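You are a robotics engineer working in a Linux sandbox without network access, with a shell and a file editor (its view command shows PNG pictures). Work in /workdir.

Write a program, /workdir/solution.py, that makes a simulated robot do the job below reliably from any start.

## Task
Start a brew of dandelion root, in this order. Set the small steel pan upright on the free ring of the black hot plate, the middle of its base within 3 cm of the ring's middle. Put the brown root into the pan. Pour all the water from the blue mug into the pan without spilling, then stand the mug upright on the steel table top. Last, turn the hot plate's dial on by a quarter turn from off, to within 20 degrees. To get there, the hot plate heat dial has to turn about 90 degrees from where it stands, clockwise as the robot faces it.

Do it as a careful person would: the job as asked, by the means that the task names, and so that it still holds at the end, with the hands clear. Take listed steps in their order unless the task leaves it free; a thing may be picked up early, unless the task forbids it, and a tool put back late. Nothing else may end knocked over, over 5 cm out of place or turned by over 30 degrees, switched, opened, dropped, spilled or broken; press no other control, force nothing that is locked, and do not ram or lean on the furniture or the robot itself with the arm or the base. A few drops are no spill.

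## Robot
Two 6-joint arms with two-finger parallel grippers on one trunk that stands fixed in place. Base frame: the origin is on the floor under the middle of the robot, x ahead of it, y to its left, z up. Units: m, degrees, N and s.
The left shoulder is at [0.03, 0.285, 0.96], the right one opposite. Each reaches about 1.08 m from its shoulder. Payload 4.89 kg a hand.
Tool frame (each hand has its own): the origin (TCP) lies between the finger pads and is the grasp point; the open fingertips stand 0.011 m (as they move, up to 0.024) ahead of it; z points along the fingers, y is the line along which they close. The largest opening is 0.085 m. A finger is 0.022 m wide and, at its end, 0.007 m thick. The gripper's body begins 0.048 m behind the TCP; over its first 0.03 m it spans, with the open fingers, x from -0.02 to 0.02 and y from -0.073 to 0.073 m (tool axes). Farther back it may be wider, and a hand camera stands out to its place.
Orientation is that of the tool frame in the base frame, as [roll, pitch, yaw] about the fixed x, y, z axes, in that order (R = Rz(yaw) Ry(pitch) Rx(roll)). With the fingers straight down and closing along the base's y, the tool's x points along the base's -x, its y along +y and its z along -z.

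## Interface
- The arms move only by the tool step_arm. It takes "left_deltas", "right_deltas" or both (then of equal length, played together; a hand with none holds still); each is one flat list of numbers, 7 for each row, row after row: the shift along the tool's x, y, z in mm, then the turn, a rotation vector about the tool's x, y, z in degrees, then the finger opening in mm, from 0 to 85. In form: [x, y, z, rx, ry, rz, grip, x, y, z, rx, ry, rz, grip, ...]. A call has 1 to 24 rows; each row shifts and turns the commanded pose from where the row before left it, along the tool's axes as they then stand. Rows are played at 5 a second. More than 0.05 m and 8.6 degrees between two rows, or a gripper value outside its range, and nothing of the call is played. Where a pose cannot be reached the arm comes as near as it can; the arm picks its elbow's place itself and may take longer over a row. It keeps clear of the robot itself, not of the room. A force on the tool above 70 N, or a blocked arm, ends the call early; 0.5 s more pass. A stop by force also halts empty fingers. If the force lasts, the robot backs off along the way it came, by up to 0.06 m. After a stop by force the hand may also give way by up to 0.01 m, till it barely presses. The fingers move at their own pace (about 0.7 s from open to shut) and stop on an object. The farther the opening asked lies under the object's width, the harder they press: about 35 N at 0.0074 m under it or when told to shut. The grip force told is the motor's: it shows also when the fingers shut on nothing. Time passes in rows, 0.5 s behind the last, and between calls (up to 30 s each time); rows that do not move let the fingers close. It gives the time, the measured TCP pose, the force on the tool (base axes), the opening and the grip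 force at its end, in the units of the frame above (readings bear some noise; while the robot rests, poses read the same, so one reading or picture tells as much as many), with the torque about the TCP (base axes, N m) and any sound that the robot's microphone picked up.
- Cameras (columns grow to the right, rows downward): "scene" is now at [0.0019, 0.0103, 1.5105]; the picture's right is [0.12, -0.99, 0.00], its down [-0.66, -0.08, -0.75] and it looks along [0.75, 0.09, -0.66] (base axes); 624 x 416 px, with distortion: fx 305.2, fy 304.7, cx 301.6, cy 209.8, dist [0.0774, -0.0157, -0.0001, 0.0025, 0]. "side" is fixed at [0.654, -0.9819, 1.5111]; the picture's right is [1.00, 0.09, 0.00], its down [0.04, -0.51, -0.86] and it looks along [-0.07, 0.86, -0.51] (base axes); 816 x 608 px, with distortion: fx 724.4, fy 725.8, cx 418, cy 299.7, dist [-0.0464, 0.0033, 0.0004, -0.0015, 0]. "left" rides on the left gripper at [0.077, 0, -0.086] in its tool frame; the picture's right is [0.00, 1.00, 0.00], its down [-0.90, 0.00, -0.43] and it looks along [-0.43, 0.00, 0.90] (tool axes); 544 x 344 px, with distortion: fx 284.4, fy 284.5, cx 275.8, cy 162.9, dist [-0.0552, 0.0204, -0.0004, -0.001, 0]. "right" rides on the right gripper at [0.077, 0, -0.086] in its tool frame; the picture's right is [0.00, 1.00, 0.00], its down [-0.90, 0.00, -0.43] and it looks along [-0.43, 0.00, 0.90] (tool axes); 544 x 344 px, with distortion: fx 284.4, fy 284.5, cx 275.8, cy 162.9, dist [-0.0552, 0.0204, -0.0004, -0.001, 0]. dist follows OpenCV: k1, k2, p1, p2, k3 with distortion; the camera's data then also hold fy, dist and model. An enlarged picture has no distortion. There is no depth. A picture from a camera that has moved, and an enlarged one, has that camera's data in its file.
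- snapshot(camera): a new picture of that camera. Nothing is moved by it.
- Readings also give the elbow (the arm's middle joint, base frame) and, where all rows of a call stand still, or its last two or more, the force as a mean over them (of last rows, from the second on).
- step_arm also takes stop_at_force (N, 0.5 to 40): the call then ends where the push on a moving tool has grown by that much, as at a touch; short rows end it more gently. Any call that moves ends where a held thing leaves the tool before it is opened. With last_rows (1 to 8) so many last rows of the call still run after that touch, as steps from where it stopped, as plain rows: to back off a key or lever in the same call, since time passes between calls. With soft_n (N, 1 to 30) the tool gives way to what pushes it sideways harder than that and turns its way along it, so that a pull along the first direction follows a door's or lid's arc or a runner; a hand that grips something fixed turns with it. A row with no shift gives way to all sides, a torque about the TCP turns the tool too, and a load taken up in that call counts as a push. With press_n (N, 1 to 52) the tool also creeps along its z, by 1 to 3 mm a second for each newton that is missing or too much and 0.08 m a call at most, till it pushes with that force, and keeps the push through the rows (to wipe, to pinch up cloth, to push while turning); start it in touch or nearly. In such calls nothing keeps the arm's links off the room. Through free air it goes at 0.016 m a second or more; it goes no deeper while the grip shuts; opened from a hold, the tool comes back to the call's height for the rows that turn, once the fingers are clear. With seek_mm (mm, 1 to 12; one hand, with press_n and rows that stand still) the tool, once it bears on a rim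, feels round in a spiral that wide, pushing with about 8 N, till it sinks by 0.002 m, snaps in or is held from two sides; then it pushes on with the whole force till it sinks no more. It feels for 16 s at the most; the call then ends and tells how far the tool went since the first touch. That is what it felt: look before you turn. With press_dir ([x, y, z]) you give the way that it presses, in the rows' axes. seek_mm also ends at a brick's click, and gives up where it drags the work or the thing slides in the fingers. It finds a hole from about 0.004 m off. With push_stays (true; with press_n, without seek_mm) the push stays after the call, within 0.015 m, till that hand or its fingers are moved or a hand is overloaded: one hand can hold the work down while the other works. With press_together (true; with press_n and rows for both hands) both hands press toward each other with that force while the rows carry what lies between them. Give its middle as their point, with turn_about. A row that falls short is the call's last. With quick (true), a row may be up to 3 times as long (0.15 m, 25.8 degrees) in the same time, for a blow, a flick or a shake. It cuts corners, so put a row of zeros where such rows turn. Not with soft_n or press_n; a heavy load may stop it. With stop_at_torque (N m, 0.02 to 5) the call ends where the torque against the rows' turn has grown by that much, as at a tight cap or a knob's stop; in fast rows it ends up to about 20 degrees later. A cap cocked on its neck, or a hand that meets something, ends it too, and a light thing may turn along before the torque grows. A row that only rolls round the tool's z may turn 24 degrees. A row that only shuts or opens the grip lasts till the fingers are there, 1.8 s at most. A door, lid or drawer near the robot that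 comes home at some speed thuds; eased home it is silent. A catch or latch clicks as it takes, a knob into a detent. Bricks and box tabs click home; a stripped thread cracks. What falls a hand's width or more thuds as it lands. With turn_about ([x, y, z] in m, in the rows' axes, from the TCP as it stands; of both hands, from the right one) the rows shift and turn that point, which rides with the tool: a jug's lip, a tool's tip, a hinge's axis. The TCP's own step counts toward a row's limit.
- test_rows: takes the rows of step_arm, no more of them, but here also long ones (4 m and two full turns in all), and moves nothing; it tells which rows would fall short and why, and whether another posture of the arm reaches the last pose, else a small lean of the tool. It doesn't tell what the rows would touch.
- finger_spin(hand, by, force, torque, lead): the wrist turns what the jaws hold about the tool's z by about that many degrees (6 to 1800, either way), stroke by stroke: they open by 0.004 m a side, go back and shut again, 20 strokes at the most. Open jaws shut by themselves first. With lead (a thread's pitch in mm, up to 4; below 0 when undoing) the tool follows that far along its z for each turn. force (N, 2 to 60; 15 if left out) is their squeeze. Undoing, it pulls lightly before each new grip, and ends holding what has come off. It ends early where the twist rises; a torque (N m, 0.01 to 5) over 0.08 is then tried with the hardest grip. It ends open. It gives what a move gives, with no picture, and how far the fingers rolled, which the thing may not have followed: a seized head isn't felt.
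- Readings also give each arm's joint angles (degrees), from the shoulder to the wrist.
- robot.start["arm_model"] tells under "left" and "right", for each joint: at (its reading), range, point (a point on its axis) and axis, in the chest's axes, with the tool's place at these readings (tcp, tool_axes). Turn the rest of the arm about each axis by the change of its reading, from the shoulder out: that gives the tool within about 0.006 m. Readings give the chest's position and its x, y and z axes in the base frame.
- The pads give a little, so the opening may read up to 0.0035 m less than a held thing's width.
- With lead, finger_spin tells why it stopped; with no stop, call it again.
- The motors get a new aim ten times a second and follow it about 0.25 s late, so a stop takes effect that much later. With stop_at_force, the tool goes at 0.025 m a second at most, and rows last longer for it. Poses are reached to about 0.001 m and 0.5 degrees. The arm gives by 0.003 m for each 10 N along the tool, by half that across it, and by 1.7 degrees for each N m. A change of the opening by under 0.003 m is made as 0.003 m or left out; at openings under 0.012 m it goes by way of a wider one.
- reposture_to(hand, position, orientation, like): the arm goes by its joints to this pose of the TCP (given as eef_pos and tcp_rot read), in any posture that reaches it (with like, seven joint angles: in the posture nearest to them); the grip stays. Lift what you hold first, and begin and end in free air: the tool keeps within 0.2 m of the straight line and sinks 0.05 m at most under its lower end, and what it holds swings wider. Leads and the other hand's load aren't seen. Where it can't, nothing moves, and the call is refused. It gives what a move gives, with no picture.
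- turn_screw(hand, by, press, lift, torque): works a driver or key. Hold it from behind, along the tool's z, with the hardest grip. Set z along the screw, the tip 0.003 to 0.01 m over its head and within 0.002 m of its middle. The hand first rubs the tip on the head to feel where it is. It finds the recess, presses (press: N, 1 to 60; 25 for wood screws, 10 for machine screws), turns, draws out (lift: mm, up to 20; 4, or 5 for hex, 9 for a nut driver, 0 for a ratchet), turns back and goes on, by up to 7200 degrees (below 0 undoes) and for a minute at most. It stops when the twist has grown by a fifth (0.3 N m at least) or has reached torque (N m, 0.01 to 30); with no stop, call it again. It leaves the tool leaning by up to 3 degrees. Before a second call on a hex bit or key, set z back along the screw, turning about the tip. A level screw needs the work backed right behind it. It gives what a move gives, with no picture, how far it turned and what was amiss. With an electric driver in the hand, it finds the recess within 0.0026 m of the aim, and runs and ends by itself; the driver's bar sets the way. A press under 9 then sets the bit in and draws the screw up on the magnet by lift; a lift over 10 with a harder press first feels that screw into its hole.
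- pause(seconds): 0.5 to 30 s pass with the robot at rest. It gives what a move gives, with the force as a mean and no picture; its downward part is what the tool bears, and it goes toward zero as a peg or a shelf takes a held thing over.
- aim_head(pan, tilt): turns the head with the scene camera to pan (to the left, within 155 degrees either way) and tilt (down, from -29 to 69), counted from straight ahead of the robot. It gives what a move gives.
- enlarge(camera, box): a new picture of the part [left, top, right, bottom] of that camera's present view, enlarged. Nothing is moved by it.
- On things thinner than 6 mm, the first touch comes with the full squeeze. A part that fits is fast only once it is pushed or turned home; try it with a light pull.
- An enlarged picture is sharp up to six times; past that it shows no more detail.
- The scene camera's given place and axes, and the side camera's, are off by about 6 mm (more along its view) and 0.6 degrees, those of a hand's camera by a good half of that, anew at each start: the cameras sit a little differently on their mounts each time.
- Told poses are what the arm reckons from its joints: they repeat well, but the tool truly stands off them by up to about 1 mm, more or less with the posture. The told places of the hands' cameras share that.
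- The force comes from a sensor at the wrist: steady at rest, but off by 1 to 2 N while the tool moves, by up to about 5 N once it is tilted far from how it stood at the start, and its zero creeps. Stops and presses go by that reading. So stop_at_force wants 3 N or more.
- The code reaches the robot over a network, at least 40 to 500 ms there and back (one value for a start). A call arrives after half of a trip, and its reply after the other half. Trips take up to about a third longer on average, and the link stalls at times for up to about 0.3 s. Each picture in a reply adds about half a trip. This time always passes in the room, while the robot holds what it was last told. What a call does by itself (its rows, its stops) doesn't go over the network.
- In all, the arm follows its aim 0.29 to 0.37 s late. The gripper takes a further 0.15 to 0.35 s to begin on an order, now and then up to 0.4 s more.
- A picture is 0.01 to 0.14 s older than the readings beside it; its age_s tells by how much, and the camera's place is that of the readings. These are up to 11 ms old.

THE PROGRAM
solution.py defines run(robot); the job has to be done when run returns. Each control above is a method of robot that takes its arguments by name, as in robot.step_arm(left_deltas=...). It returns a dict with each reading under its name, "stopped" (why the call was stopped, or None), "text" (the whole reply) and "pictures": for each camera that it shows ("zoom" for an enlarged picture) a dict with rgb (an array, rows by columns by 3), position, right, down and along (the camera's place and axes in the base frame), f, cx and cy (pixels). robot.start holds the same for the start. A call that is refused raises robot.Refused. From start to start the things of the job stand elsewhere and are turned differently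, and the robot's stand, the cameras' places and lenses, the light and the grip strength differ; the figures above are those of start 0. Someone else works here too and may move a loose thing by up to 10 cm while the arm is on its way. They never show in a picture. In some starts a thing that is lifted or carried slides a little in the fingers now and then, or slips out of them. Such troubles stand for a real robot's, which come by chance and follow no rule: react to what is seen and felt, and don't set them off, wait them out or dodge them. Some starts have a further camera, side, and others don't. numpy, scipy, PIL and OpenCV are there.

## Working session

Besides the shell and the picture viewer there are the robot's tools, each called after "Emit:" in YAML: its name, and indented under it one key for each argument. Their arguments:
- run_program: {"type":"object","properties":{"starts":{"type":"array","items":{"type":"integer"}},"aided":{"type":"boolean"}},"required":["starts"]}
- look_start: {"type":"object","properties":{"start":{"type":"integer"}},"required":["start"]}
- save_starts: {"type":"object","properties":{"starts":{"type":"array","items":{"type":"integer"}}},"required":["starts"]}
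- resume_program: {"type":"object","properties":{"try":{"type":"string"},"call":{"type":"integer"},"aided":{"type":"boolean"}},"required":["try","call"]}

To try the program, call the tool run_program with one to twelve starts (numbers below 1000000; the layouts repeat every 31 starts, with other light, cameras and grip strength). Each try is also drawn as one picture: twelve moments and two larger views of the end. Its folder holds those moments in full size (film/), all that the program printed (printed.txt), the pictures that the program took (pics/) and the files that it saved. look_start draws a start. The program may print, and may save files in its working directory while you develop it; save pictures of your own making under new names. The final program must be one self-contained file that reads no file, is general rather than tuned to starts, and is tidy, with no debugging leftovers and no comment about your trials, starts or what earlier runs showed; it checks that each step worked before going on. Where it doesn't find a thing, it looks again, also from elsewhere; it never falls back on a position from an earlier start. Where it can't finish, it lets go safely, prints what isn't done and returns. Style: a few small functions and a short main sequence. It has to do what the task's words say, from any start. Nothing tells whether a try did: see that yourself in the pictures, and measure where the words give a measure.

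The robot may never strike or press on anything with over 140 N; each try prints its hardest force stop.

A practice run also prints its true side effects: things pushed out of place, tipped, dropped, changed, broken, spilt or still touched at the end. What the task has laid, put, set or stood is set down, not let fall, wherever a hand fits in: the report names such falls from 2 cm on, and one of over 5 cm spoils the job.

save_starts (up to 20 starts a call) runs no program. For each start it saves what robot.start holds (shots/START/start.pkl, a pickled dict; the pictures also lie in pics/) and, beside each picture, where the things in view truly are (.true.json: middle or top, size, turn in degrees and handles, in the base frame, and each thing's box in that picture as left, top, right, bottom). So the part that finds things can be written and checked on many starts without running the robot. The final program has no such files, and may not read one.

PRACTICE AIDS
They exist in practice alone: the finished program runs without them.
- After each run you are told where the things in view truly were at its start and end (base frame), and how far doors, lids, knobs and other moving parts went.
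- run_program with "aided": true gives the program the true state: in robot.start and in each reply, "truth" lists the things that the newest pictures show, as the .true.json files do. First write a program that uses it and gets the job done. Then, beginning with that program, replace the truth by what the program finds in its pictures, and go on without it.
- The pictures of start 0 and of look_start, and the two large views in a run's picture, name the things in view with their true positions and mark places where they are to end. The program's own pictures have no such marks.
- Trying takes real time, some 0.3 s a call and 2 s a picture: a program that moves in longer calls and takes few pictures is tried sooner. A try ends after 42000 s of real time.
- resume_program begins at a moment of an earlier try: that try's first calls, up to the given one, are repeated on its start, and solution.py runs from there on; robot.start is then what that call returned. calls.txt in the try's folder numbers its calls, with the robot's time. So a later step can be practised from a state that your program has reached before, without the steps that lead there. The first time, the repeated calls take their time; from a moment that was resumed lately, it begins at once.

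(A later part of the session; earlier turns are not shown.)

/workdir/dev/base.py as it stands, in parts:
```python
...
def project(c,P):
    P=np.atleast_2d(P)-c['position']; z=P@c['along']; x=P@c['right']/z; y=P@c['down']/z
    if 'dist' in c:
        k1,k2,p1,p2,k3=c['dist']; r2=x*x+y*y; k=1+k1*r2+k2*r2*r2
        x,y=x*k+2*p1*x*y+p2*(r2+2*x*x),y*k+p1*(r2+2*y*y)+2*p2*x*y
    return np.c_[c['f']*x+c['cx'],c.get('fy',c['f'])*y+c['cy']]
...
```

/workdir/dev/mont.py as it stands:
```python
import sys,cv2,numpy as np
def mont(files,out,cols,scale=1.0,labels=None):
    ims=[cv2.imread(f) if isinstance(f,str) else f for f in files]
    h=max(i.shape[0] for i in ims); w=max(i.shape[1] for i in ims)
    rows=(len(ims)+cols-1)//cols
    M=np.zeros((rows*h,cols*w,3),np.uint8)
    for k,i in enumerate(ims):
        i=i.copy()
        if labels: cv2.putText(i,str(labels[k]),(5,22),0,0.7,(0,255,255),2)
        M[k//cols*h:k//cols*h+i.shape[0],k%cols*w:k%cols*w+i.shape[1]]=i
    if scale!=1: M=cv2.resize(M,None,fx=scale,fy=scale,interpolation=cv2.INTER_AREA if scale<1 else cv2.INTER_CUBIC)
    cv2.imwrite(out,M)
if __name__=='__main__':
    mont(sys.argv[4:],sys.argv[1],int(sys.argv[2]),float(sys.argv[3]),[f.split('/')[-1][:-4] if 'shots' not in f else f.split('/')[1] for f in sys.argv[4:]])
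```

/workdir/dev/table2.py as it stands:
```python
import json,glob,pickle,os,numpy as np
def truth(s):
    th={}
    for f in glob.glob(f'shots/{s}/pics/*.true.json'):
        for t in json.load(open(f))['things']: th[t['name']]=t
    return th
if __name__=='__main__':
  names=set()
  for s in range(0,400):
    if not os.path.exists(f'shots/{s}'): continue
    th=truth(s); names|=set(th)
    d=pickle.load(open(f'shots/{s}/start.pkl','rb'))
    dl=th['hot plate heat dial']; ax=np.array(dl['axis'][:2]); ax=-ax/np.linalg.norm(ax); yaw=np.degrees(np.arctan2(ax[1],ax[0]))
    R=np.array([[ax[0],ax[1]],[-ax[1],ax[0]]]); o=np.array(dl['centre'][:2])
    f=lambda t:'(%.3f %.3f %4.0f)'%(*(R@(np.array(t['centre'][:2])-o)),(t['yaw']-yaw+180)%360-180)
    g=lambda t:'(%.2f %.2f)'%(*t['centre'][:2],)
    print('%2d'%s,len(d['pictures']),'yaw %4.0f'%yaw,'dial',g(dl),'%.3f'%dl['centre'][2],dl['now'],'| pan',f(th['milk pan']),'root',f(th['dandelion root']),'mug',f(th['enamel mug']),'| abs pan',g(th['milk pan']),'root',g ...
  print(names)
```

View /workdir/dev/m1.jpg

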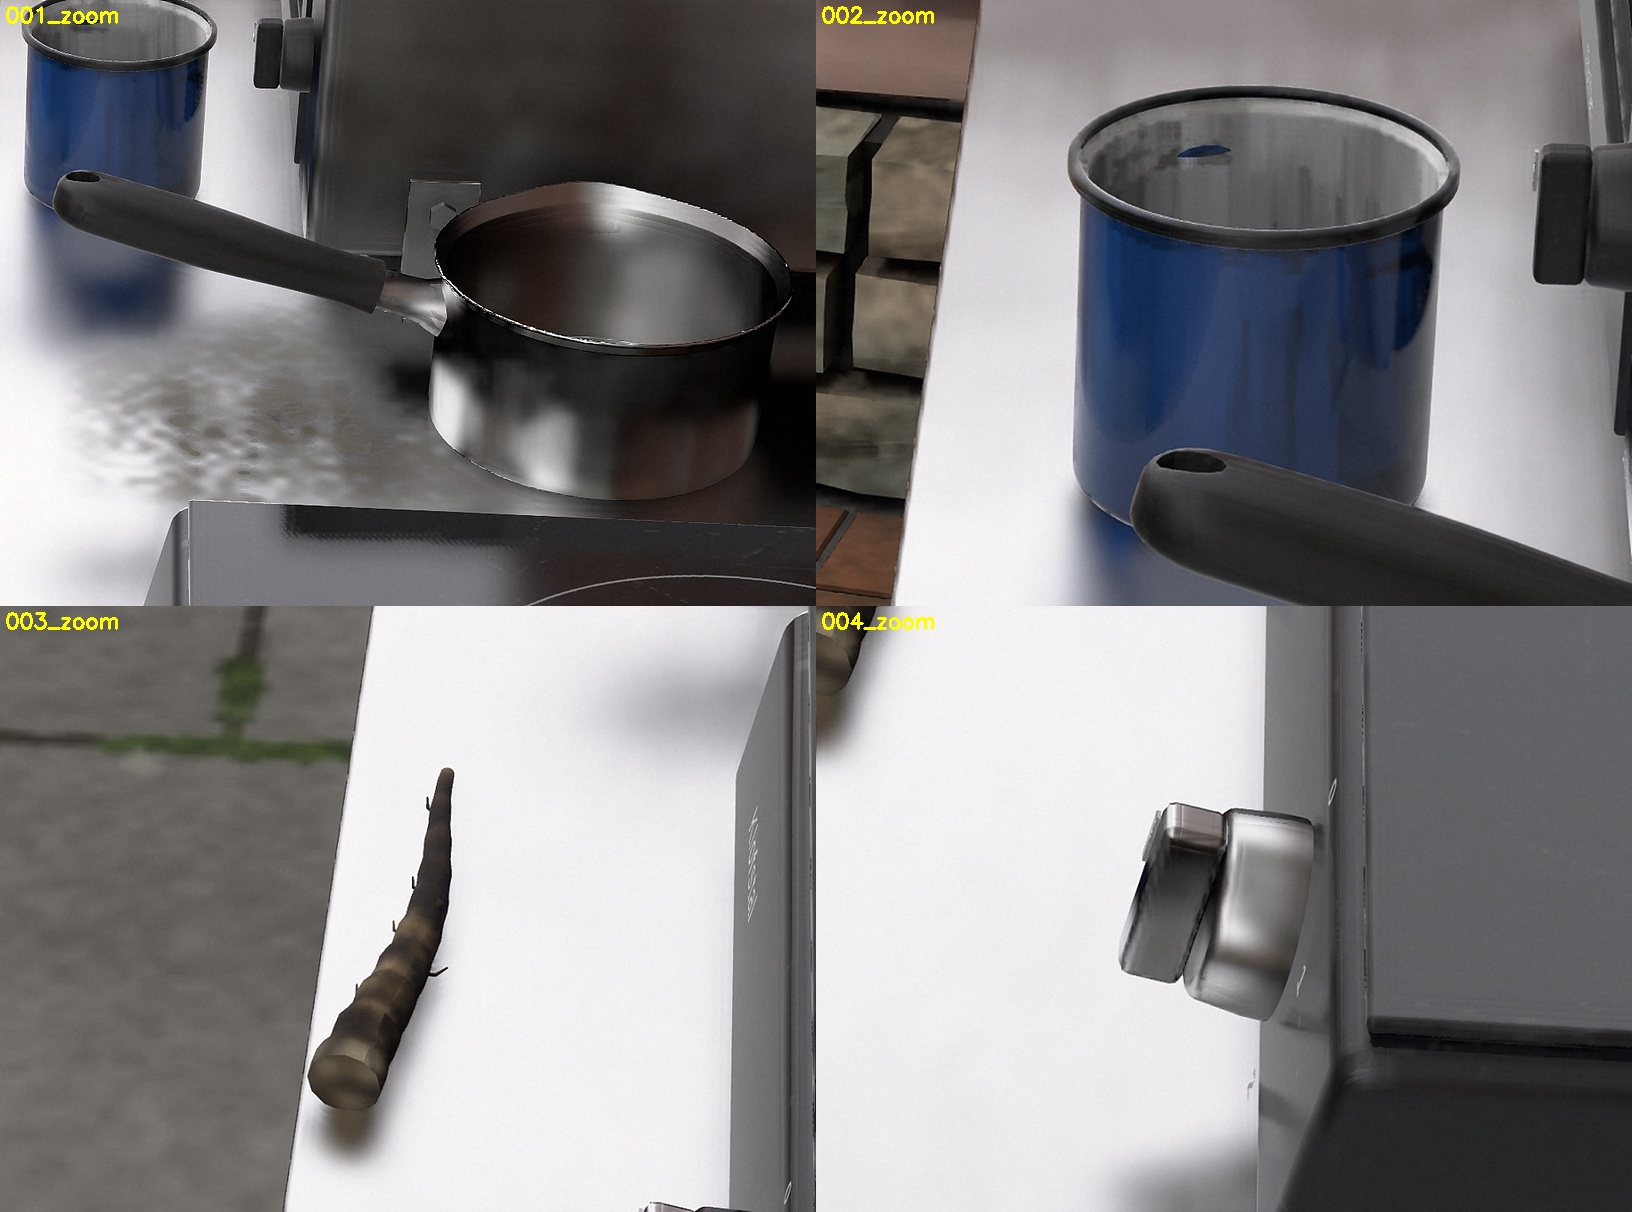

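View /workdir/dev/m2.jpg

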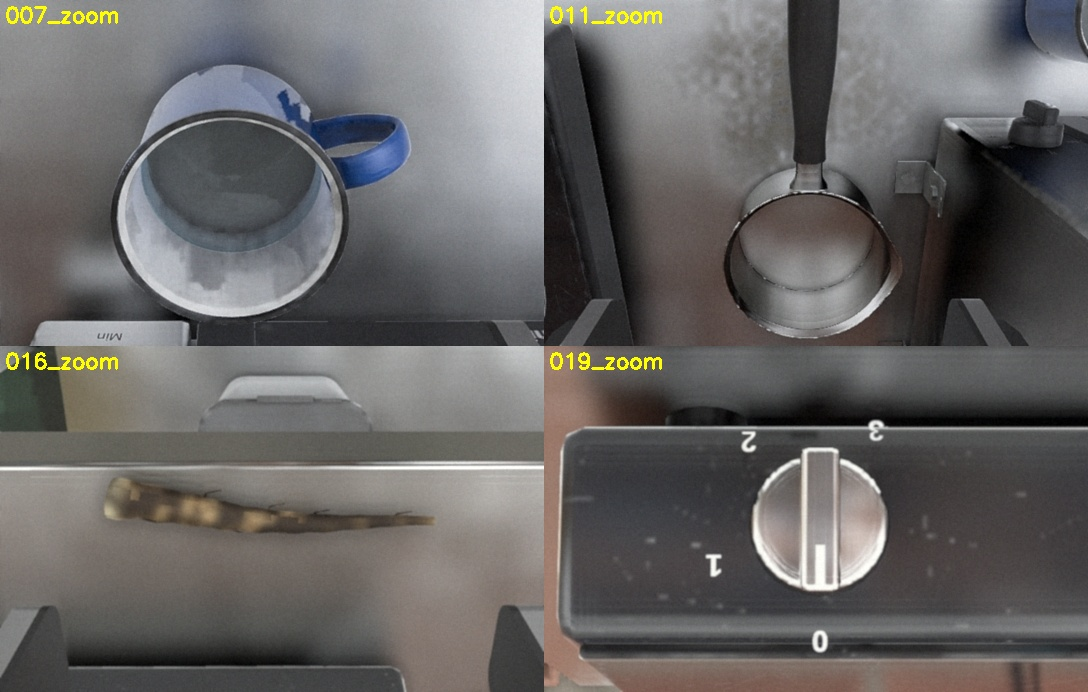

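```bash
cd /workdir; cat > dev/tools.py <<'E'
import sys,json,cv2,numpy as np
sys.path.insert(0,'/workdir/dev')
from base import project
from mont import mont
def load(png):
    c=json.load(open(png[:-4]+'.json')); c={k:(np.array(v) if isinstance(v,list) else v) for k,v in c.items()}
    c['rgb']=cv2.imread(png)[:,:,::-1].copy(); return c
def plane(c,o,a,b,na,nb,res,grid=0.01,major=5):
    o,a,b=map(np.array,(o,a,b))
    A,B=np.meshgrid(np.arange(*na,res),np.arange(*nb,res))
    uv=project(c,(o+A[...,None]*a+B[...,None]*b).reshape(-1,3)).reshape(*A.shape,2).astype('f4')
    im=cv2.remap(c['rgb'][:,:,::-1],uv[...,0],uv[...,1],cv2.INTER_CUBIC)
    ov=im.copy()
    for k in range(int(np.ceil(na[0]/grid)),int(na[1]/grid)+1):
        x=int(round((k*grid-na[0])/res)); cv2.line(ov,(x,0),(x,9999),(0,255,255) if k%major==0 else (0,160,0),1)
        if k%major==0: cv2.putText(im,'%g'%round(k*grid*1000),(x+2,42),0,0.45,(0,0,255),1)
    for k in range(int(np.ceil(nb[0]/grid)),int(nb[1]/grid)+1):
        y=int(round((k*grid-nb[0])/res)); cv2.line(ov,(0,y),(9999,y),(0,255,255) if k%major==0 else (0,160,0),1)
        if k%major==0: cv2.putText(im,'%g'%round(k*grid*1000),(2,y-2),0,0.45,(0,0,255),1)
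    return cv2.addWeighted(im,0.75,ov,0.25,0)
E
python3 - <<'E'
import sys; sys.path.insert(0,'/workdir/dev')
from tools import *
D='runs/003_start0/pics/'
a=plane(load(D+'001_zoom.png'),[0.855,0.123,0.9],[1,0,0],[0,0,-1],(-0.24,0.09),(-0.14,0.04),0.0004)
b=plane(load(D+'011_zoom.png'),[0.855,0.123,0.97],[1,0,0],[0,-1,0],(-0.24,0.09),(-0.09,0.09),0.0004)
c=plane(load(D+'007_zoom.png'),[0.66,0.327,0.978],[1,0,0],[0,-1,0],(-0.1,0.065),(-0.09,0.05),0.0003)
d=plane(load(D+'004_zoom.png'),[0.669,-0.28,0.937],[1,0,0],[0,0,-1],(-0.05,0.06),(-0.045,0.045),0.0002)
mont([a,b,c,d],'dev/m1.jpg',2)
a=plane(load('shots/0/pics/000_side.png'),[0.865,-0.2,0.965],[1,0,0],[0,-1,0],(-0.24,0.2),(-0.18,0.18),0.0006)
b=plane(load(D+'019_zoom.png'),[0.669,-0.28,0.937],[0,-1,0],[-0.22,0,-0.975],(-0.07,0.07),(-0.05,0.05),0.0002)
mont([a,b],'dev/m2.jpg',2)
E
```

```text
(no output)
```

View /workdir/dev/m1.jpg

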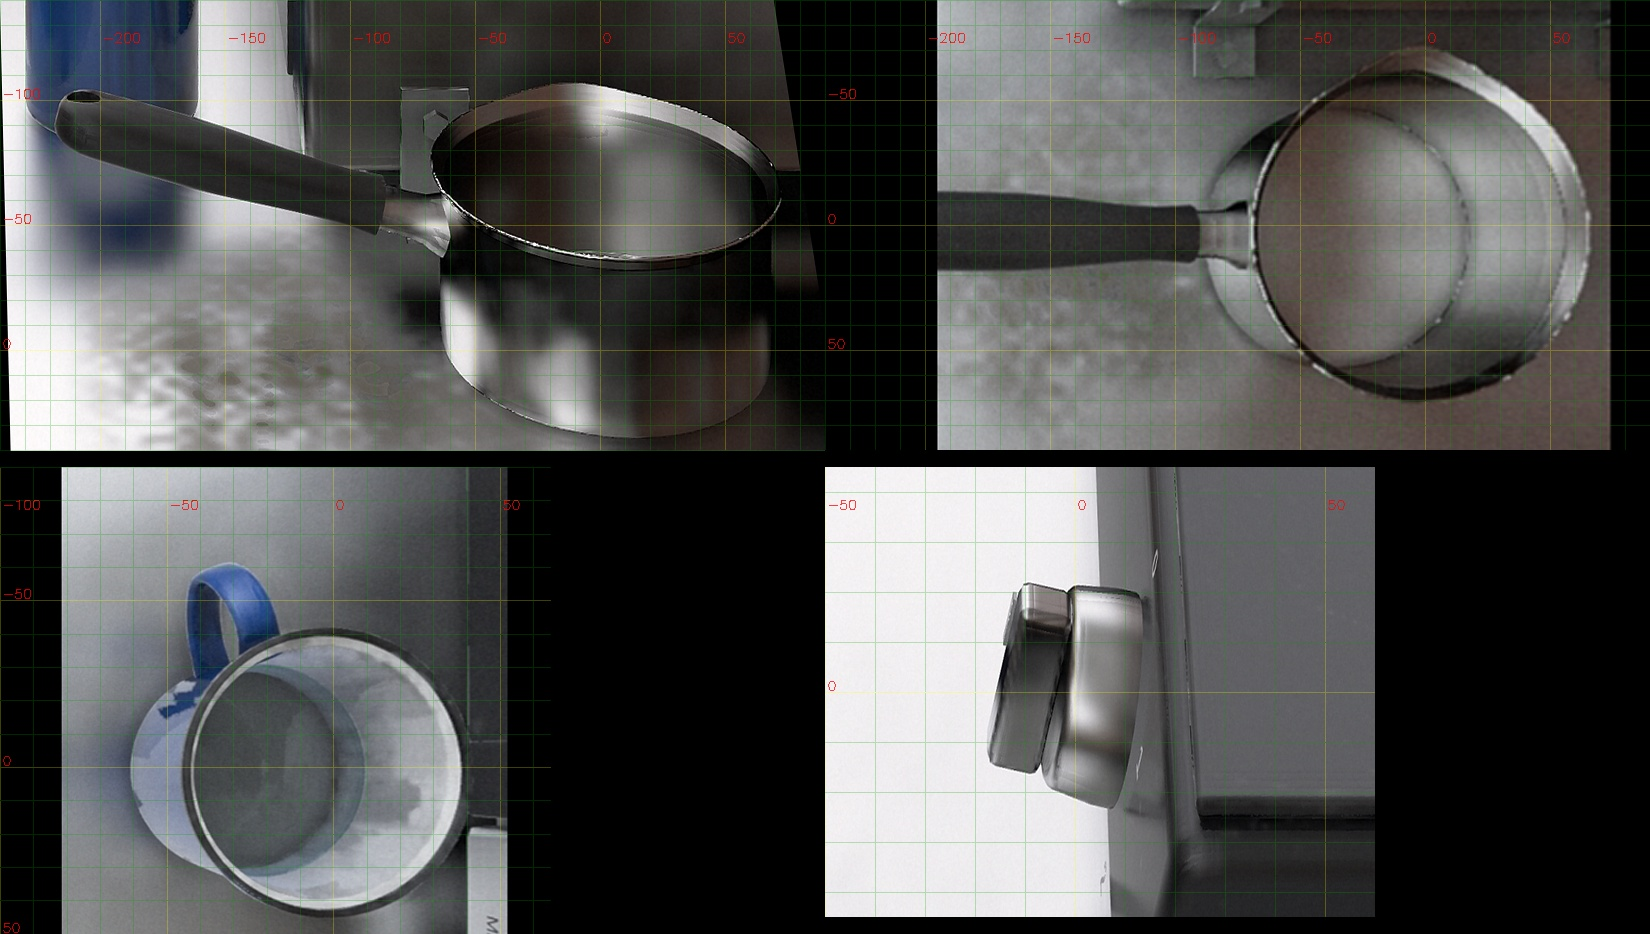

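View /workdir/dev/m2.jpg

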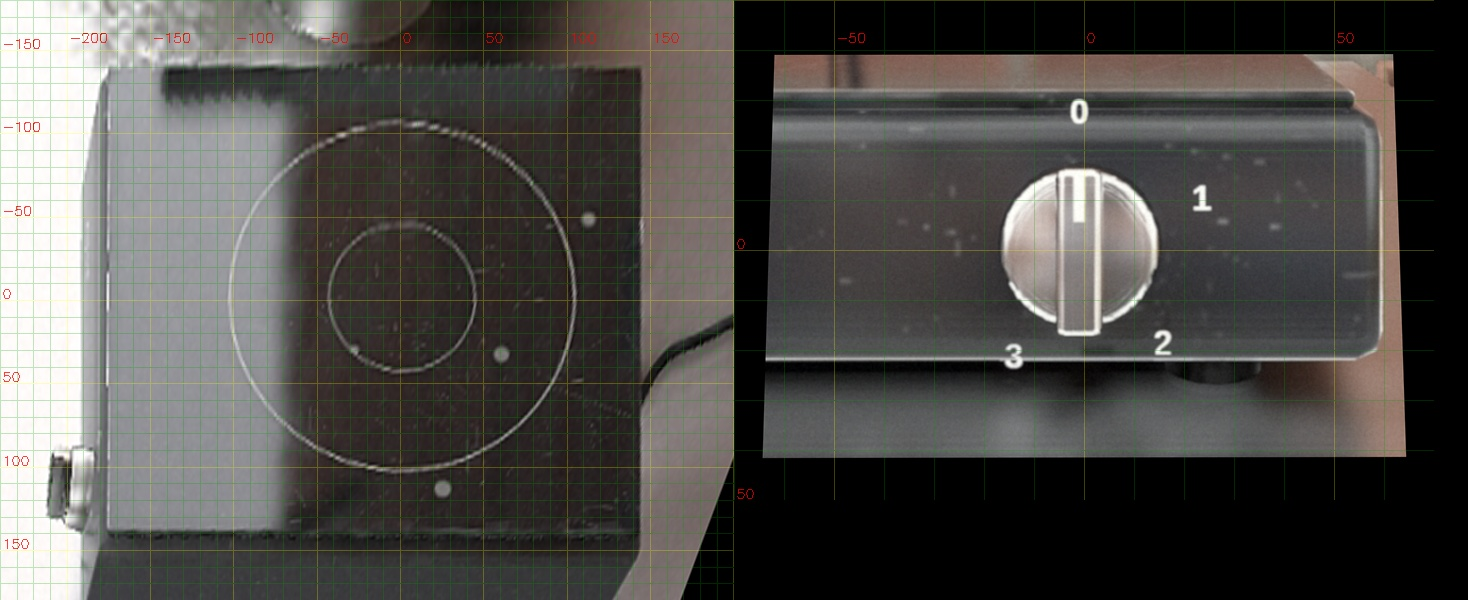

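```bash
cd /workdir; python3 - <<'E'
import sys; sys.path.insert(0,'/workdir/dev')
from tools import *
from table2 import truth
B=[((-0.279,0.297),(-0.245,0.945),(0.86,0.9)),((-0.19,0.15),(-0.145,0.145),(0.9,0.965)),((-0.122,0.19),(0.43,0.87),(0.9,1.175)),((-0.172,-0.12),(0.53,0.855),(1.125,1.15)),
((0.25,0.32),(0.03,0.40),(1.07,1.19)),((-0.29,0.31),(-1.2,-0.26),(0.86,0.9)),((-0.1,0.15),(-0.65,-0.4),(0.9,1.16))]
out=[]
for s,cam in((0,'side'),(25,'side'),(17,'scene'),(5,'scene')):
    c=load(f'shots/{s}/pics/000_{cam}.png'); d=truth(s)['hot plate heat dial']['centre']; o=np.array([d[0]+0.196,d[1]+0.08,0])
    k=1 if cam=='side' else 1.3
    im=cv2.resize(c['rgb'][:,:,::-1],None,fx=k,fy=k)
    for b in B:
        P=np.array([[x,y,z] for x in b[0] for y in b[1] for z in b[2]])+o
        for i in range(8):
            for m in(1,2,4):
                if not i&m:
                    u=project(c,np.linspace(P[i],P[i|m],10))*k
                    cv2.polylines(im,[u.astype(int)],False,(0,255,0),1)
    out.append(im)
mont(out,'dev/m1.jpg',2)
E
```

```text
(no output)
```

View /workdir/dev/m1.jpg

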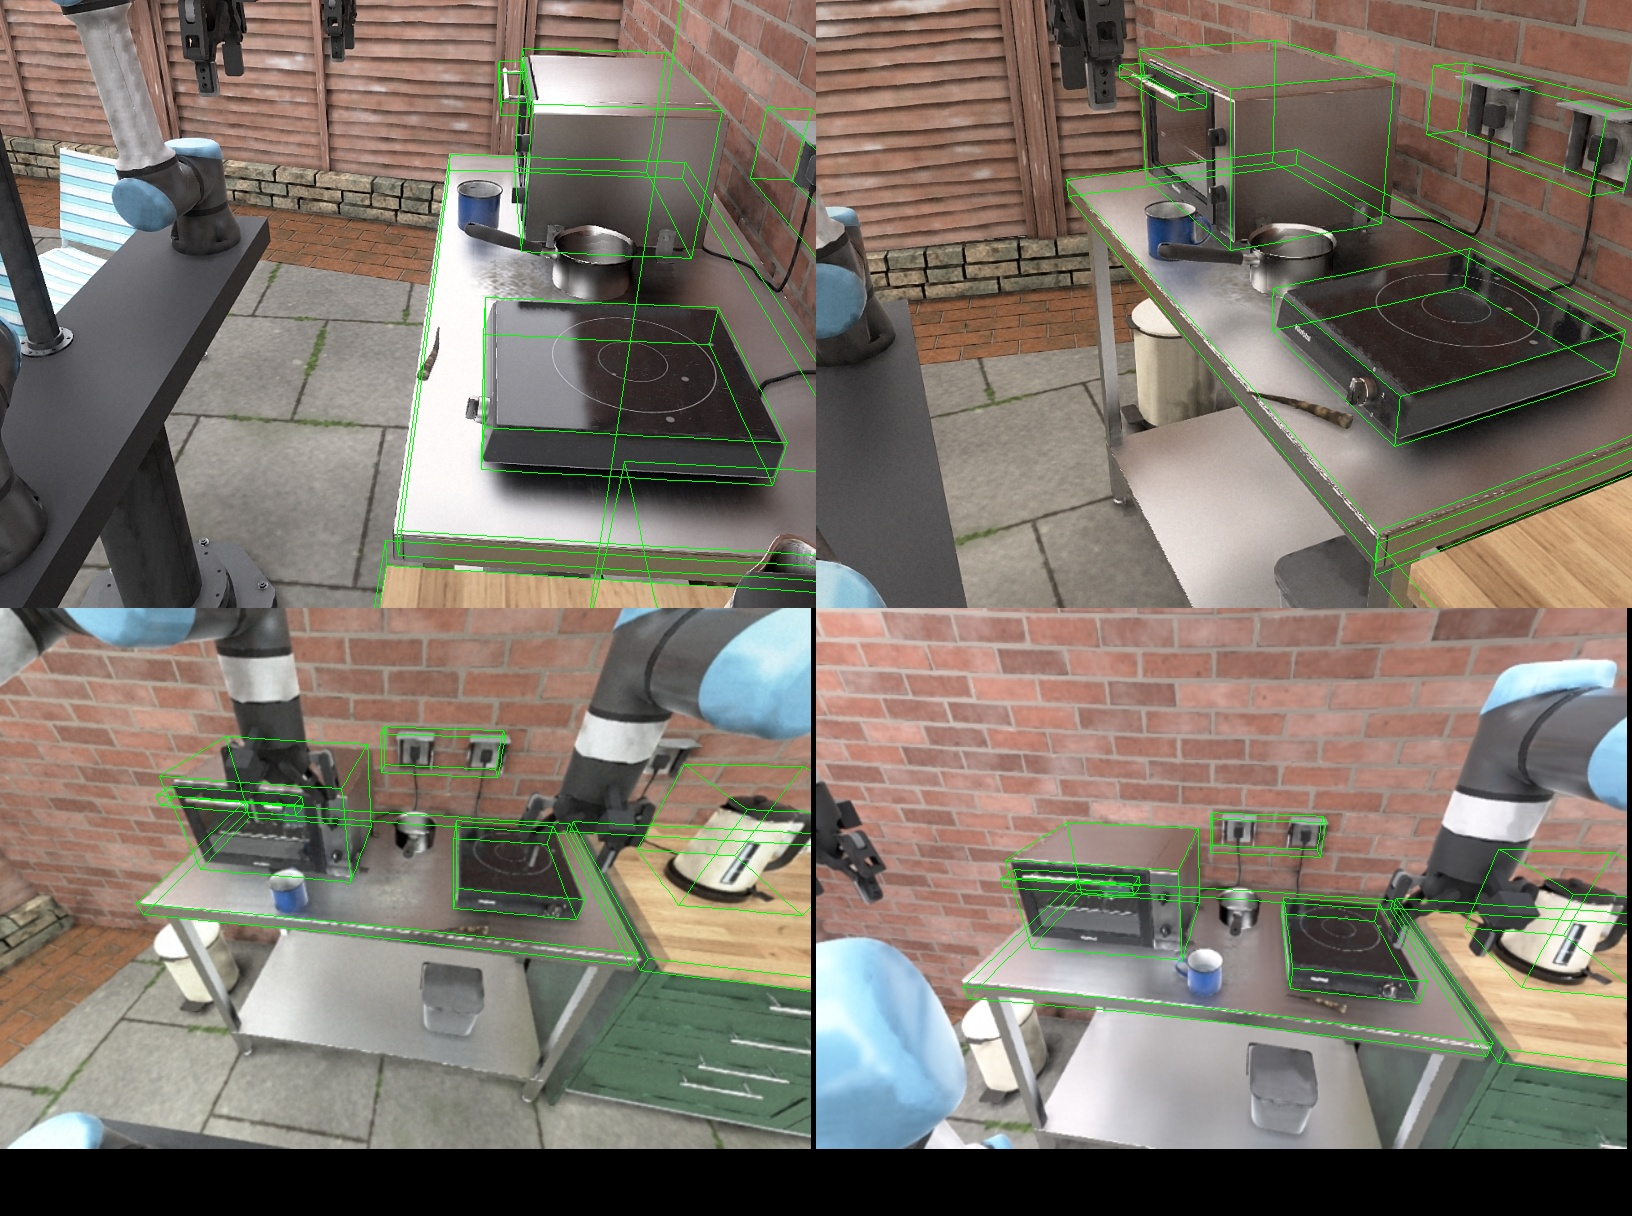

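```bash
cd /workdir; cat > dev/p_core.py <<'E'
import cv2
import numpy as np
from scipy.spatial.transform import Rotation

# ---------------------------------------------------------------- poses (4x4 matrices; m, degrees)


def shift(x=0.0, y=0.0, z=0.0):
    pose = np.eye(4)
    pose[:3, 3] = x, y, z
    return pose


def turn(x=0.0, y=0.0, z=0.0):
    pose = np.eye(4)
    pose[:3, :3] = Rotation.from_rotvec([x, y, z], degrees=True).as_matrix()
    return pose


def inv(pose):
    return np.linalg.inv(pose)


def carry(pose, points):
    """Points given in the frame `pose`, in the frame that `pose` is given in."""
    return np.asarray(points, float) @ pose[:3, :3].T + pose[:3, 3]


def wrap(angle):
    return (angle + 180) % 360 - 180


def heading(pose):
    return np.degrees(np.arctan2(pose[1, 0], pose[0, 0]))


def aim(azimuth=0.0, lean=0.0):
    """Fingers down, leaning ahead by `lean` toward `azimuth`, the hand camera behind them."""
    return turn(z=azimuth) @ turn(y=180 - lean)


def gap(a, b):
    """Distance and angle between two poses."""
    cosine = (np.trace(a[:3, :3].T @ b[:3, :3]) - 1) / 2
    return np.linalg.norm(a[:3, 3] - b[:3, 3]), np.degrees(np.arccos(np.clip(cosine, -1, 1)))


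def between(poses, step=0.04, twist=8.0):
    """The poses after the first, filled in so that no step is longer than given."""
    filled = []
    for a, b in zip(poses, poses[1:]):
        distance, angle = gap(a, b)
        count = int(max(1, np.ceil(distance / step), np.ceil(angle / twist)))
        parts = np.arange(1, count + 1)[:, None] / count
        axis = Rotation.from_matrix(a[:3, :3].T @ b[:3, :3]).as_rotvec()
        part = np.tile(np.eye(4), (count, 1, 1))
        part[:, :3, :3] = a[:3, :3] @ Rotation.from_rotvec(parts * axis).as_matrix()
        part[:, :3, 3] = a[:3, 3] + parts * (b[:3, 3] - a[:3, 3])
        filled.extend(part)
    return filled


# ---------------------------------------------------------------- the arms' reach and bulk

ARM_BASE = np.array([0.06, 0.42, 0.96])
UPPER_ARM, FOREARM, WRIST_ASIDE, WRIST_LINK, HAND_LENGTH = 0.425, 0.392, 0.134, 0.1, 0.242
JOINT_RANGE = np.array([[-165, -85, 14, -58, 18, -168], [165, 105, 156, 265, 162, 168]])
HAND_BALLS = np.array([  # x, y, z in the tool frame, and radius
    [0, 0.035, -0.03, 0.016], [0, -0.035, -0.03, 0.016], [0, 0.05, -0.07, 0.02], [0, -0.05, -0.07, 0.02],
    [0, 0, -0.075, 0.028], [0, 0, -0.11, 0.04], [0, 0, -0.15, 0.042], [0, 0, -0.195, 0.046],
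    [0, 0, -0.242, 0.06], [0.077, 0, -0.092, 0.024]])


def posture(side, poses):
    """Joint angles (NaN out of reach) and balls round the links, for tool poses, with the elbow up."""
    mirror = np.array([1, 1 if side == "left" else -1, 1])
    tool_x, tool_z, tcp = (poses[:, :3, k] * mirror for k in (0, 2, 3))
    wrist = tcp - HAND_LENGTH * tool_z - ARM_BASE
    with np.errstate(invalid="ignore"):
        pan = -np.arctan2(wrist[:, 1], wrist[:, 0]) - np.arcsin(WRIST_ASIDE / np.hypot(*wrist[:, :2].T))
        out = np.c_[np.cos(pan), -np.sin(pan), 0 * pan]
        across = np.c_[np.sin(pan), np.cos(pan), 0 * pan]
        link = np.cross(tool_z, across)
        link /= np.linalg.norm(link, axis=1, keepdims=True)
        knuckle = wrist - WRIST_LINK * link
        far, high = np.sum(knuckle * out, 1), knuckle[:, 2]
        bend = np.arccos((far ** 2 + high ** 2 - UPPER_ARM ** 2 - FOREARM ** 2) / (2 * UPPER_ARM * FOREARM))
    lift = np.arctan2(far, high) - np.arctan2(FOREARM * np.sin(bend), UPPER_ARM + FOREARM * np.cos(bend))
    pitch = lift + bend + np.arctan2(link[:, 2], np.sum(link * out, 1))
    swing = np.arccos(np.clip(-np.sum(tool_z * across, 1), -1, 1))
    roll = np.arctan2(np.sum(np.cross(link, tool_x) * tool_z, 1), -np.sum(link * tool_x, 1))
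    elbow = UPPER_ARM * (out * np.sin(lift)[:, None] + np.outer(np.cos(lift), [0, 0, 1]))
    outer = knuckle + WRIST_ASIDE * across
    spots = [knuckle, outer, elbow - WRIST_ASIDE * across] + [elbow + k * (outer - elbow) for k in (0, .25, .5, .75)]
    links = (np.stack(spots, 1) + ARM_BASE) * mirror
    hand = np.einsum("nij,kj->nki", poses[:, :3, :3], HAND_BALLS[:, :3]) + poses[:, None, :3, 3]
    radii = np.r_[HAND_BALLS[:, 3], 0.06, 0.06, 0.075, 0.07, 0.05, 0.05, 0.05]
    return np.degrees(np.c_[pan, lift, bend, pitch, swing, roll]), np.concatenate([hand, links], 1), radii


def box(frame, xs, ys, zs):
    corners = np.array([xs, ys, zs])
    return inv(frame @ shift(*corners.mean(1))), np.ptp(corners, axis=1) / 2


def clearance(centres, radii, boxes):
    """The least room between any of the balls and any of the boxes."""
    least = 1.0
    for into_box, half in boxes:
        over = np.abs(carry(into_box, centres)) - half
        distance = np.linalg.norm(np.maximum(over, 0), axis=-1) + np.minimum(over.max(-1), 0)
        least = min(least, (distance - radii).min())
    return least


def ease(side, poses, boxes):
    """How well an arm can go through the poses: below 0 it cannot, about 1 it does so with room to spare."""
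    joints, centres, radii = posture(side, np.array(between(poses[:1] + poses)))
    if np.isnan(joints).any() or np.abs(np.diff(joints, axis=0, prepend=joints[:1])).max() > 45:
        return -9.0
    spare = min((joints - JOINT_RANGE[0]).min(), (JOINT_RANGE[1] - joints).min())
    return min(spare / 25, clearance(centres, radii, boxes) / 0.03, 1.0)


TABLE_Z, PLATE_Z = 0.9, 0.965
FURNITURE = [  # x, y, z spans from the floor point under the ring's middle; x toward the wall
    ((-0.291, 0.31), (-1.5, 0.95), (0.0, TABLE_Z)),      # table and counter
    ((-0.19, 0.15), (-0.145, 0.145), (TABLE_Z, PLATE_Z)),  # hot plate
    ((-0.122, 0.195), (0.425, 0.875), (TABLE_Z, 1.175)),  # oven
    ((-0.143, -0.12), (0.45, 0.49), (0.975, 1.11)),       # its dials
    ((-0.172, -0.12), (0.53, 0.855), (1.125, 1.15)),      # its handle
    ((0.24, 0.33), (-0.5, 0.4), (1.05, 1.19)),            # sockets
    ((0.31, 0.6), (-2.0, 2.0), (0.0, 3.0)),               # wall
    ((-0.12, 0.17), (-0.7, -0.38), (TABLE_Z, 1.16))]      # kettle
E
cat > dev/t_ik.py <<'E'
import sys,pickle; sys.path.insert(0,'/workdir/dev')
from p_core import *
for s in (0,14,27):
    d=pickle.load(open(f'/workdir/shots/{s}/start.pkl','rb'))
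    for h in('left','right'):
        P=shift(*d[h+'_eef_pos']); P[:3,:3]=Rotation.from_euler('xyz',d[h+'_tcp_rot'],degrees=True).as_matrix()
        j,c,r=posture(h,P[None]); print(j.round(1),d[h+'_joint angles'],c[0,13].round(3),d[h+'_elbow'])
print(posture('right',(shift(0.5592,-0.2806,1.0009)@aim(0,45))[None])[0], [0.9, -1.5, 0.0, 137.9, 181.6, 90.5, 0.5])
print(aim().round(2))
E
python3 dev/t_ik.py
```

```text
[[12.7 -8.4 79.6 71.3 90.  12.7]] [12.7, -8.3, 0.0, 79.5, 71.3, 90.0, 12.7] [-0.     0.434  1.38 ] [-0.0009, 0.4272, 1.3811]
[[ 21.8 -11.1  75.3  64.3  89.9  21.8]] [21.8, -11.1, 0.0, 75.3, 64.2, 89.9, 21.8] [-0.016 -0.45   1.377] [-0.019, -0.444, 1.377]
[[41.5  8.7 73.8 82.5 90.  41.5]] [41.5, 8.7, 0.0, 73.8, 82.5, 90.0, 41.5] [0.108 0.378 1.38 ] [0.1031, 0.3719, 1.38]
[[-37.4  -3.5  79.2  75.7  90.  -37.5]] [-37.4, -3.6, 0.0, 79.3, 75.8, 90.0, -37.4] [ 0.039 -0.404  1.384] [0.043, -0.3978, 1.384]
[[-10.2 -36.3  85.6  49.5  90.2 -10.3]] [-10.2, -36.3, 0.0, 85.7, 49.5, 90.2, -10.3] [-0.188  0.375  1.303] [-0.186, 0.368, 1.3022]
[[38.3  7.2 64.  71.1 90.1 38.2]] [38.3, 7.1, 0.0, 64.0, 71.1, 90.1, 38.2] [ 0.102 -0.387  1.382] [0.0969, -0.382, 1.382]
[[  0.93982085  -1.49304914 137.82239371 181.32549043  90.6645388
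    0.6645835 ]] [0.9, -1.5, 0.0, 137.9, 181.6, 90.5, 0.5]
[[-1.  0.  0.  0.]
 [ 0.  1.  0.  0.]
 [-0.  0. -1.  0.]
 [ 0.  0.  0.  1.]]
```

```bash
cd /workdir; cat > dev/t_feas.py <<'E'
import sys,itertools,time; sys.path.insert(0,'/workdir/dev')
from p_core import *
from table2 import truth
def layout(s):
    th=truth(s); dl=th['hot plate heat dial']; yaw=round(np.degrees(np.arctan2(-dl['axis'][1],-dl['axis'][0])))
    T=shift(*dl['centre'][:2])@turn(z=yaw)@shift(0.196,0.08)
    f=lambda t,dx,dy=0:shift(*t['centre'][:2],0.9)@turn(z=t['yaw'])@shift(dx,dy)
    return T,f(th['milk pan'],-0.075,0.003),f(th['enamel mug'],-0.016),f(th['dandelion root'],0)
def pour_path(pan,P):
    out=[]
    for t in (0,30,50,70,90,112):
        h=0.07+0.02+0.08*max(0,np.cos(np.radians(t)))
        out.append(shift(*pan[:3,3])@turn(z=P)@shift(-0.03,0,h)@turn(y=t)@shift(-0.043,0,-0.08))
    return out
if __name__=='__main__':
  cache={}
  for s in range(31):
    T,pan,mug,root=layout(s); B=[box(T,*f) for f in FURNITURE]; yaw=heading(T)
    line='%2d yaw %3.0f mug(%.2f %.2f %4.0f) ring(%.2f %.2f)'%(s,yaw,*mug[:2,3],heading(mug),*T[:2,3])
    for side in('left','right'):
        best=(-9,)
        for sg,lean in itertools.product((1,-1),(20,35,50,62)):
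            hold=shift(0,sg*0.039,0.066)@aim(0,lean)
            pours={}
            for dl in(-60,-30,0,30,60):
                key=(round(T[0,3],2),round(T[1,3],2),side,sg,lean,dl)
                if key not in cache:
                    cache[key]=max((ease(side,[m@turn(z=sg*90-dl)@hold for m in pour_path(T@shift(z=0.965),P)],B),P) for P in range(-180,180,15))
                pours[dl]=cache[key]
            for A in range(-120,121,15):
                hd=wrap(heading(mug)-yaw-A)
                if abs(wrap(hd-sg*90))<40 or (abs(hd)>150 and lean>55): continue
                G=shift(*mug[:3,3])@turn(z=yaw+A)@hold
                e=ease(side,[G@shift(z=-0.07),G,shift(z=0.1)@G],B)
                for dl,(ep,P) in pours.items():
                    if abs(wrap(hd-(-sg*90+dl)))<55: continue
                    best=max(best,(round(min(e,ep),2),round(e,2),round(ep,2),sg,lean,A,dl,P))
        line+=' | %s %s'%(side[0],' '.join(str(float(x)) for x in best))
    print(line)
E
time python3 dev/t_feas.py
```

```text
 0 yaw   0 mug(0.66 0.33  111) ring(0.86 -0.20) | l -0.91 -0.91 -0.46 -1.0 62.0 90.0 0.0 60.0 | r 0.7 1.0 0.7 1.0 50.0 90.0 30.0 -90.0
 1 yaw   0 mug(0.65 0.15   90) ring(0.86 -0.20) | l -0.46 0.61 -0.46 -1.0 62.0 -60.0 0.0 60.0 | r 0.99 0.99 1.0 1.0 62.0 45.0 30.0 -90.0
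 2 yaw   0 mug(0.62 0.38  -74) ring(0.81 -0.20) | l 0.27 0.57 0.27 -1.0 62.0 -75.0 0.0 45.0 | r 1.0 1.0 1.0 1.0 50.0 45.0 30.0 -105.0
 3 yaw   0 mug(0.60 0.32   87) ring(0.81 -0.15) | l 0.4 0.4 0.52 -1.0 62.0 -60.0 -30.0 60.0 | r 0.91 1.0 0.91 1.0 62.0 45.0 30.0 -90.0
 4 yaw   0 mug(0.61 0.28 -177) ring(0.81 -0.15) | l 0.52 0.56 0.52 -1.0 62.0 45.0 -30.0 60.0 | r 0.9 1.0 0.9 -1.0 50.0 60.0 -30.0 135.0
 5 yaw   0 mug(0.65 0.10   90) ring(0.86 -0.25) | l -9.0 1.0 -9.0 1.0 50.0 90.0 30.0 165.0 | r 0.99 0.99 1.0 1.0 62.0 45.0 30.0 -90.0
 6 yaw   0 mug(0.63 0.31  105) ring(0.81 -0.20) | l 0.27 0.51 0.27 -1.0 62.0 -45.0 0.0 45.0 | r 1.0 1.0 1.0 1.0 50.0 60.0 30.0 -105.0
 7 yaw   0 mug(0.61 0.25   65) ring(0.81 -0.25) | l -0.5 0.57 -0.5 -1.0 62.0 30.0 0.0 60.0 | r 1.0 1.0 1.0 1.0 62.0 15.0 30.0 -90.0
 8 yaw   0 mug(0.60 0.37 -170) ring(0.81 -0.15) | l 0.52 0.57 0.52 -1.0 62.0 45.0 -30.0 60.0 | r 0.91 1.0 0.91 1.0 62.0 45.0 30.0 -90.0
 9 yaw   0 mug(0.65 0.15   90) ring(0.86 -0.20) | l -0.46 0.61 -0.46 -1.0 62.0 -60.0 0.0 60.0 | r 0.99 0.99 1.0 1.0 62.0 45.0 30.0 -90.0
10 yaw   0 mug(0.65 0.16  -71) ring(0.86 -0.25) | l -9.0 1.0 -9.0 1.0 62.0 15.0 60.0 165.0 | r 1.0 1.0 1.0 -1.0 50.0 75.0 -30.0 105.0
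11 yaw   0 mug(0.59 0.18  179) ring(0.81 -0.20) | l 0.27 0.64 0.27 -1.0 62.0 30.0 0.0 45.0 | r 1.0 1.0 1.0 1.0 62.0 45.0 30.0 -90.0
12 yaw   0 mug(0.57 0.10    0) ring(0.81 -0.15) | l 0.52 1.0 0.52 -1.0 62.0 0.0 -30.0 60.0 | r 0.91 1.0 0.91 1.0 62.0 0.0 30.0 -90.0
13 yaw   0 mug(0.60 0.25  119) ring(0.81 -0.25) | l -0.5 0.25 -0.5 -1.0 62.0 -30.0 0.0 60.0 | r 1.0 1.0 1.0 1.0 50.0 90.0 30.0 -105.0
14 yaw -45 mug(0.69 -0.18 -124) ring(0.47 -0.75) | l -9.0 1.0 -9.0 1.0 62.0 45.0 60.0 165.0 | r 1.0 1.0 1.0 1.0 50.0 105.0 60.0 15.0
15 yaw   0 mug(0.59 0.32   42) ring(0.81 -0.15) | l 0.52 0.57 0.52 -1.0 62.0 45.0 -30.0 60.0 | r 0.91 1.0 0.91 1.0 62.0 45.0 30.0 -90.0
16 yaw   0 mug(0.66 0.31  -84) ring(0.86 -0.20) | l -0.46 0.55 -0.46 -1.0 62.0 -45.0 0.0 60.0 | r 0.78 0.78 1.0 1.0 62.0 45.0 30.0 -90.0
17 yaw   0 mug(0.63 0.37    8) ring(0.86 -0.20) | l -0.46 0.79 -0.46 -1.0 62.0 30.0 0.0 60.0 | r 0.91 1.0 0.91 -1.0 50.0 45.0 -30.0 120.0
18 yaw   0 mug(0.60 0.39 -127) ring(0.81 -0.15) | l 0.52 0.57 0.52 -1.0 62.0 -90.0 -30.0 60.0 | r 0.9 1.0 0.9 -1.0 50.0 30.0 -30.0 135.0
19 yaw   0 mug(0.61 0.29 -108) ring(0.81 -0.25) | l -0.5 0.57 -0.5 -1.0 62.0 30.0 0.0 60.0 | r 1.0 1.0 1.0 1.0 62.0 30.0 30.0 -90.0
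20 yaw   0 mug(0.63 0.34 -173) ring(0.81 -0.20) | l 0.27 0.29 0.27 -1.0 62.0 -30.0 0.0 45.0 | r 1.0 1.0 1.0 1.0 50.0 45.0 30.0 -105.0
21 yaw   0 mug(0.63 0.34 -109) ring(0.81 -0.20) | l 0.27 0.49 0.27 -1.0 62.0 30.0 0.0 45.0 | r 1.0 1.0 1.0 1.0 50.0 60.0 30.0 -105.0
22 yaw   0 mug(0.59 0.28  167) ring(0.81 -0.15) | l 0.52 0.63 0.52 -1.0 62.0 30.0 -30.0 60.0 | r 0.91 1.0 0.91 1.0 62.0 30.0 30.0 -90.0
23 yaw   0 mug(0.65 0.10   90) ring(0.86 -0.25) | l -9.0 1.0 -9.0 1.0 50.0 90.0 30.0 165.0 | r 0.99 0.99 1.0 1.0 62.0 45.0 30.0 -90.0
24 yaw   0 mug(0.61 0.18    2) ring(0.81 -0.25) | l -0.5 0.88 -0.5 -1.0 62.0 0.0 0.0 60.0 | r 1.0 1.0 1.0 1.0 50.0 0.0 30.0 -105.0
25 yaw   0 mug(0.60 0.32  -45) ring(0.81 -0.15) | l 0.36 0.53 0.36 -1.0 62.0 -75.0 0.0 45.0 | r 0.9 1.0 0.9 -1.0 50.0 0.0 -30.0 135.0
26 yaw   0 mug(0.65 0.16  109) ring(0.81 -0.20) | l 0.27 0.4 0.27 -1.0 62.0 90.0 0.0 45.0 | r 1.0 1.0 1.0 1.0 50.0 90.0 30.0 -105.0
27 yaw  45 mug(0.32 0.53  135) ring(0.72 0.43) | l 0.96 0.96 0.98 1.0 50.0 90.0 30.0 -135.0 | r -9.0 1.0 -9.0 1.0 50.0 75.0 30.0 165.0
28 yaw   0 mug(0.63 0.25 -101) ring(0.86 -0.25) | l -9.0 1.0 -9.0 1.0 62.0 30.0 60.0 165.0 | r 1.0 1.0 1.0 1.0 62.0 45.0 30.0 -90.0
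29 yaw -45 mug(0.72 -0.25   94) ring(0.47 -0.75) | l -9.0 1.0 -9.0 1.0 50.0 0.0 60.0 165.0 | r 1.0 1.0 1.0 1.0 50.0 0.0 60.0 15.0
30 yaw   0 mug(0.66 0.31 -124) ring(0.86 -0.20) | l -0.46 0.7 -0.46 -1.0 62.0 15.0 0.0 60.0 | r 1.0 1.0 1.0 1.0 62.0 15.0 30.0 -90.0
real	0m16.084s
user	0m16.198s
sys	0m0.048s
```

```bash
cd /workdir; cat > dev/p_hand0.py <<'E'

class Hand:
    def __init__(self, robot, side):
        self.robot, self.side, self.grip = robot, side, 85.0
        self.read(robot.start)

    def read(self, reply):
        self.reply = reply
        self.pose = shift(*reply[self.side + "_eef_pos"])
        self.pose[:3, :3] = Rotation.from_euler("xyz", reply[self.side + "_tcp_rot"], degrees=True).as_matrix()
        self.width = reply[self.side + "_grip_width"]
        self.force = np.array(reply[self.side + "_force"])

    def move(self, *poses, grip=None, step=0.04, twist=8.0, **options):
        self.grip = self.grip if grip is None else grip
        todo = between([self.pose, *poses], step, twist)
        while todo:
            rows, last = [], self.pose
            for pose in todo[:24]:
                delta = inv(last) @ pose
                rows += [*delta[:3, 3] * 1000, *Rotation.from_matrix(delta[:3, :3]).as_rotvec(degrees=True), self.grip]
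                last = pose
            todo = todo[24:]
            self.read(self.robot.step_arm(**{self.side + "_deltas": [float(v) for v in rows]}, **options))
            self.log(last)
            if self.reply["stopped"]:
                return False
        return True
    def log(self,last):
        r=self.reply;h=self.side
        print('t',r['clock'],h[0],r[h+'_eef_pos'],'err',((self.pose-last)[:3,3]*1000).round(1),'%.1f'%gap(self.pose,last)[1],'F',r[h+'_force'],'T',r[h+'_torque'],'w',r[h+'_grip_width'],r[h+'_finger_force'],r['stopped'] or '',[l for l in r['text'].split('\n') if ':' not in l or 'sound' in l or 'micro' in l])
    def squeeze(self,grip):
        self.grip=grip
        self.read(self.robot.step_arm(**{self.side + "_deltas": [0,0,0,0,0,0,grip]})); self.log(self.pose)
def zoom(robot,cam,c,P,rad):
    P=np.array(P)-c['position']; z=P@c['along']; u=np.array([P@c['right']/z*c['f']+c['cx'],P@c['down']/z*c['f']+c['cy']]); h=rad*c['f']/z
    H,W=c['rgb'].shape[:2]
    box=[max(0,u[0]-h*1.3),max(0,u[1]-h),min(W,u[0]+h*1.3),min(H,u[1]+h)]
    r=robot.enlarge(camera=cam,box=[int(b) for b in box])
    for t in r.get('truth',[]):
        if t['name'] in('milk pan','enamel mug','dandelion root','hot plate heat dial'): print('    ',t['name'],t['centre'],t.get('yaw'),t.get('tilt'),t.get('foot_top_z'),t.get('now'),{k:v for k,v in t.items() if k not in('name','centre','yaw','tilt','foot_top_z','now','size','handles','box','moves','axis','pivot','shut_open')})
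    return r
E
cat dev/p_core.py dev/p_hand0.py > solution.py; cat >> solution.py <<'E'
def run(robot):
    L,R=Hand(robot,'left'),Hand(robot,'right'); side=robot.start['pictures']['side']
    look=lambda r=0.13:zoom(robot,'side',side,R.pose[:3,3],r)
    L.move(shift(0.3,0.7,1.3)@aim(30))
    pan=shift(0.855,0.123,0.9)
    hold=shift(-0.108,0,0.060)@aim(0,40)
    G=pan@hold
    R.move(shift(z=0.1)@G@shift(z=-0.05),G@shift(z=-0.05),G,grip=55)
    R.squeeze(0); look()
    R.move(shift(z=0.11)@G,step=0.02); look()
    on=shift(0.865,-0.2,0.965)@turn(z=0)
    R.move(shift(z=0.045)@on@hold,step=0.03); look()
    R.move(shift(z=-0.01)@on@hold,stop_at_force=4,step=0.01); look()
    R.squeeze(55); R.move(R.pose@shift(z=-0.06)); look()
    root=shift(0.601,-0.114,0.9)@turn(z=-99)
    R.move(shift(0.601,-0.114,1.1)@aim(81,0),grip=35)
    R.move(shift(0.601,-0.114,0.94)@aim(81,0))
    R.move(shift(0.601,-0.114,0.9)@aim(81,0),stop_at_force=3,step=0.005); look(0.08)
    R.move(shift(z=0.004)@R.pose)
    R.squeeze(5); look(0.08)
    R.move(shift(z=0.2)@R.pose); look()
    robot.snapshot(camera='right')
E
```

```text
(no output)
```

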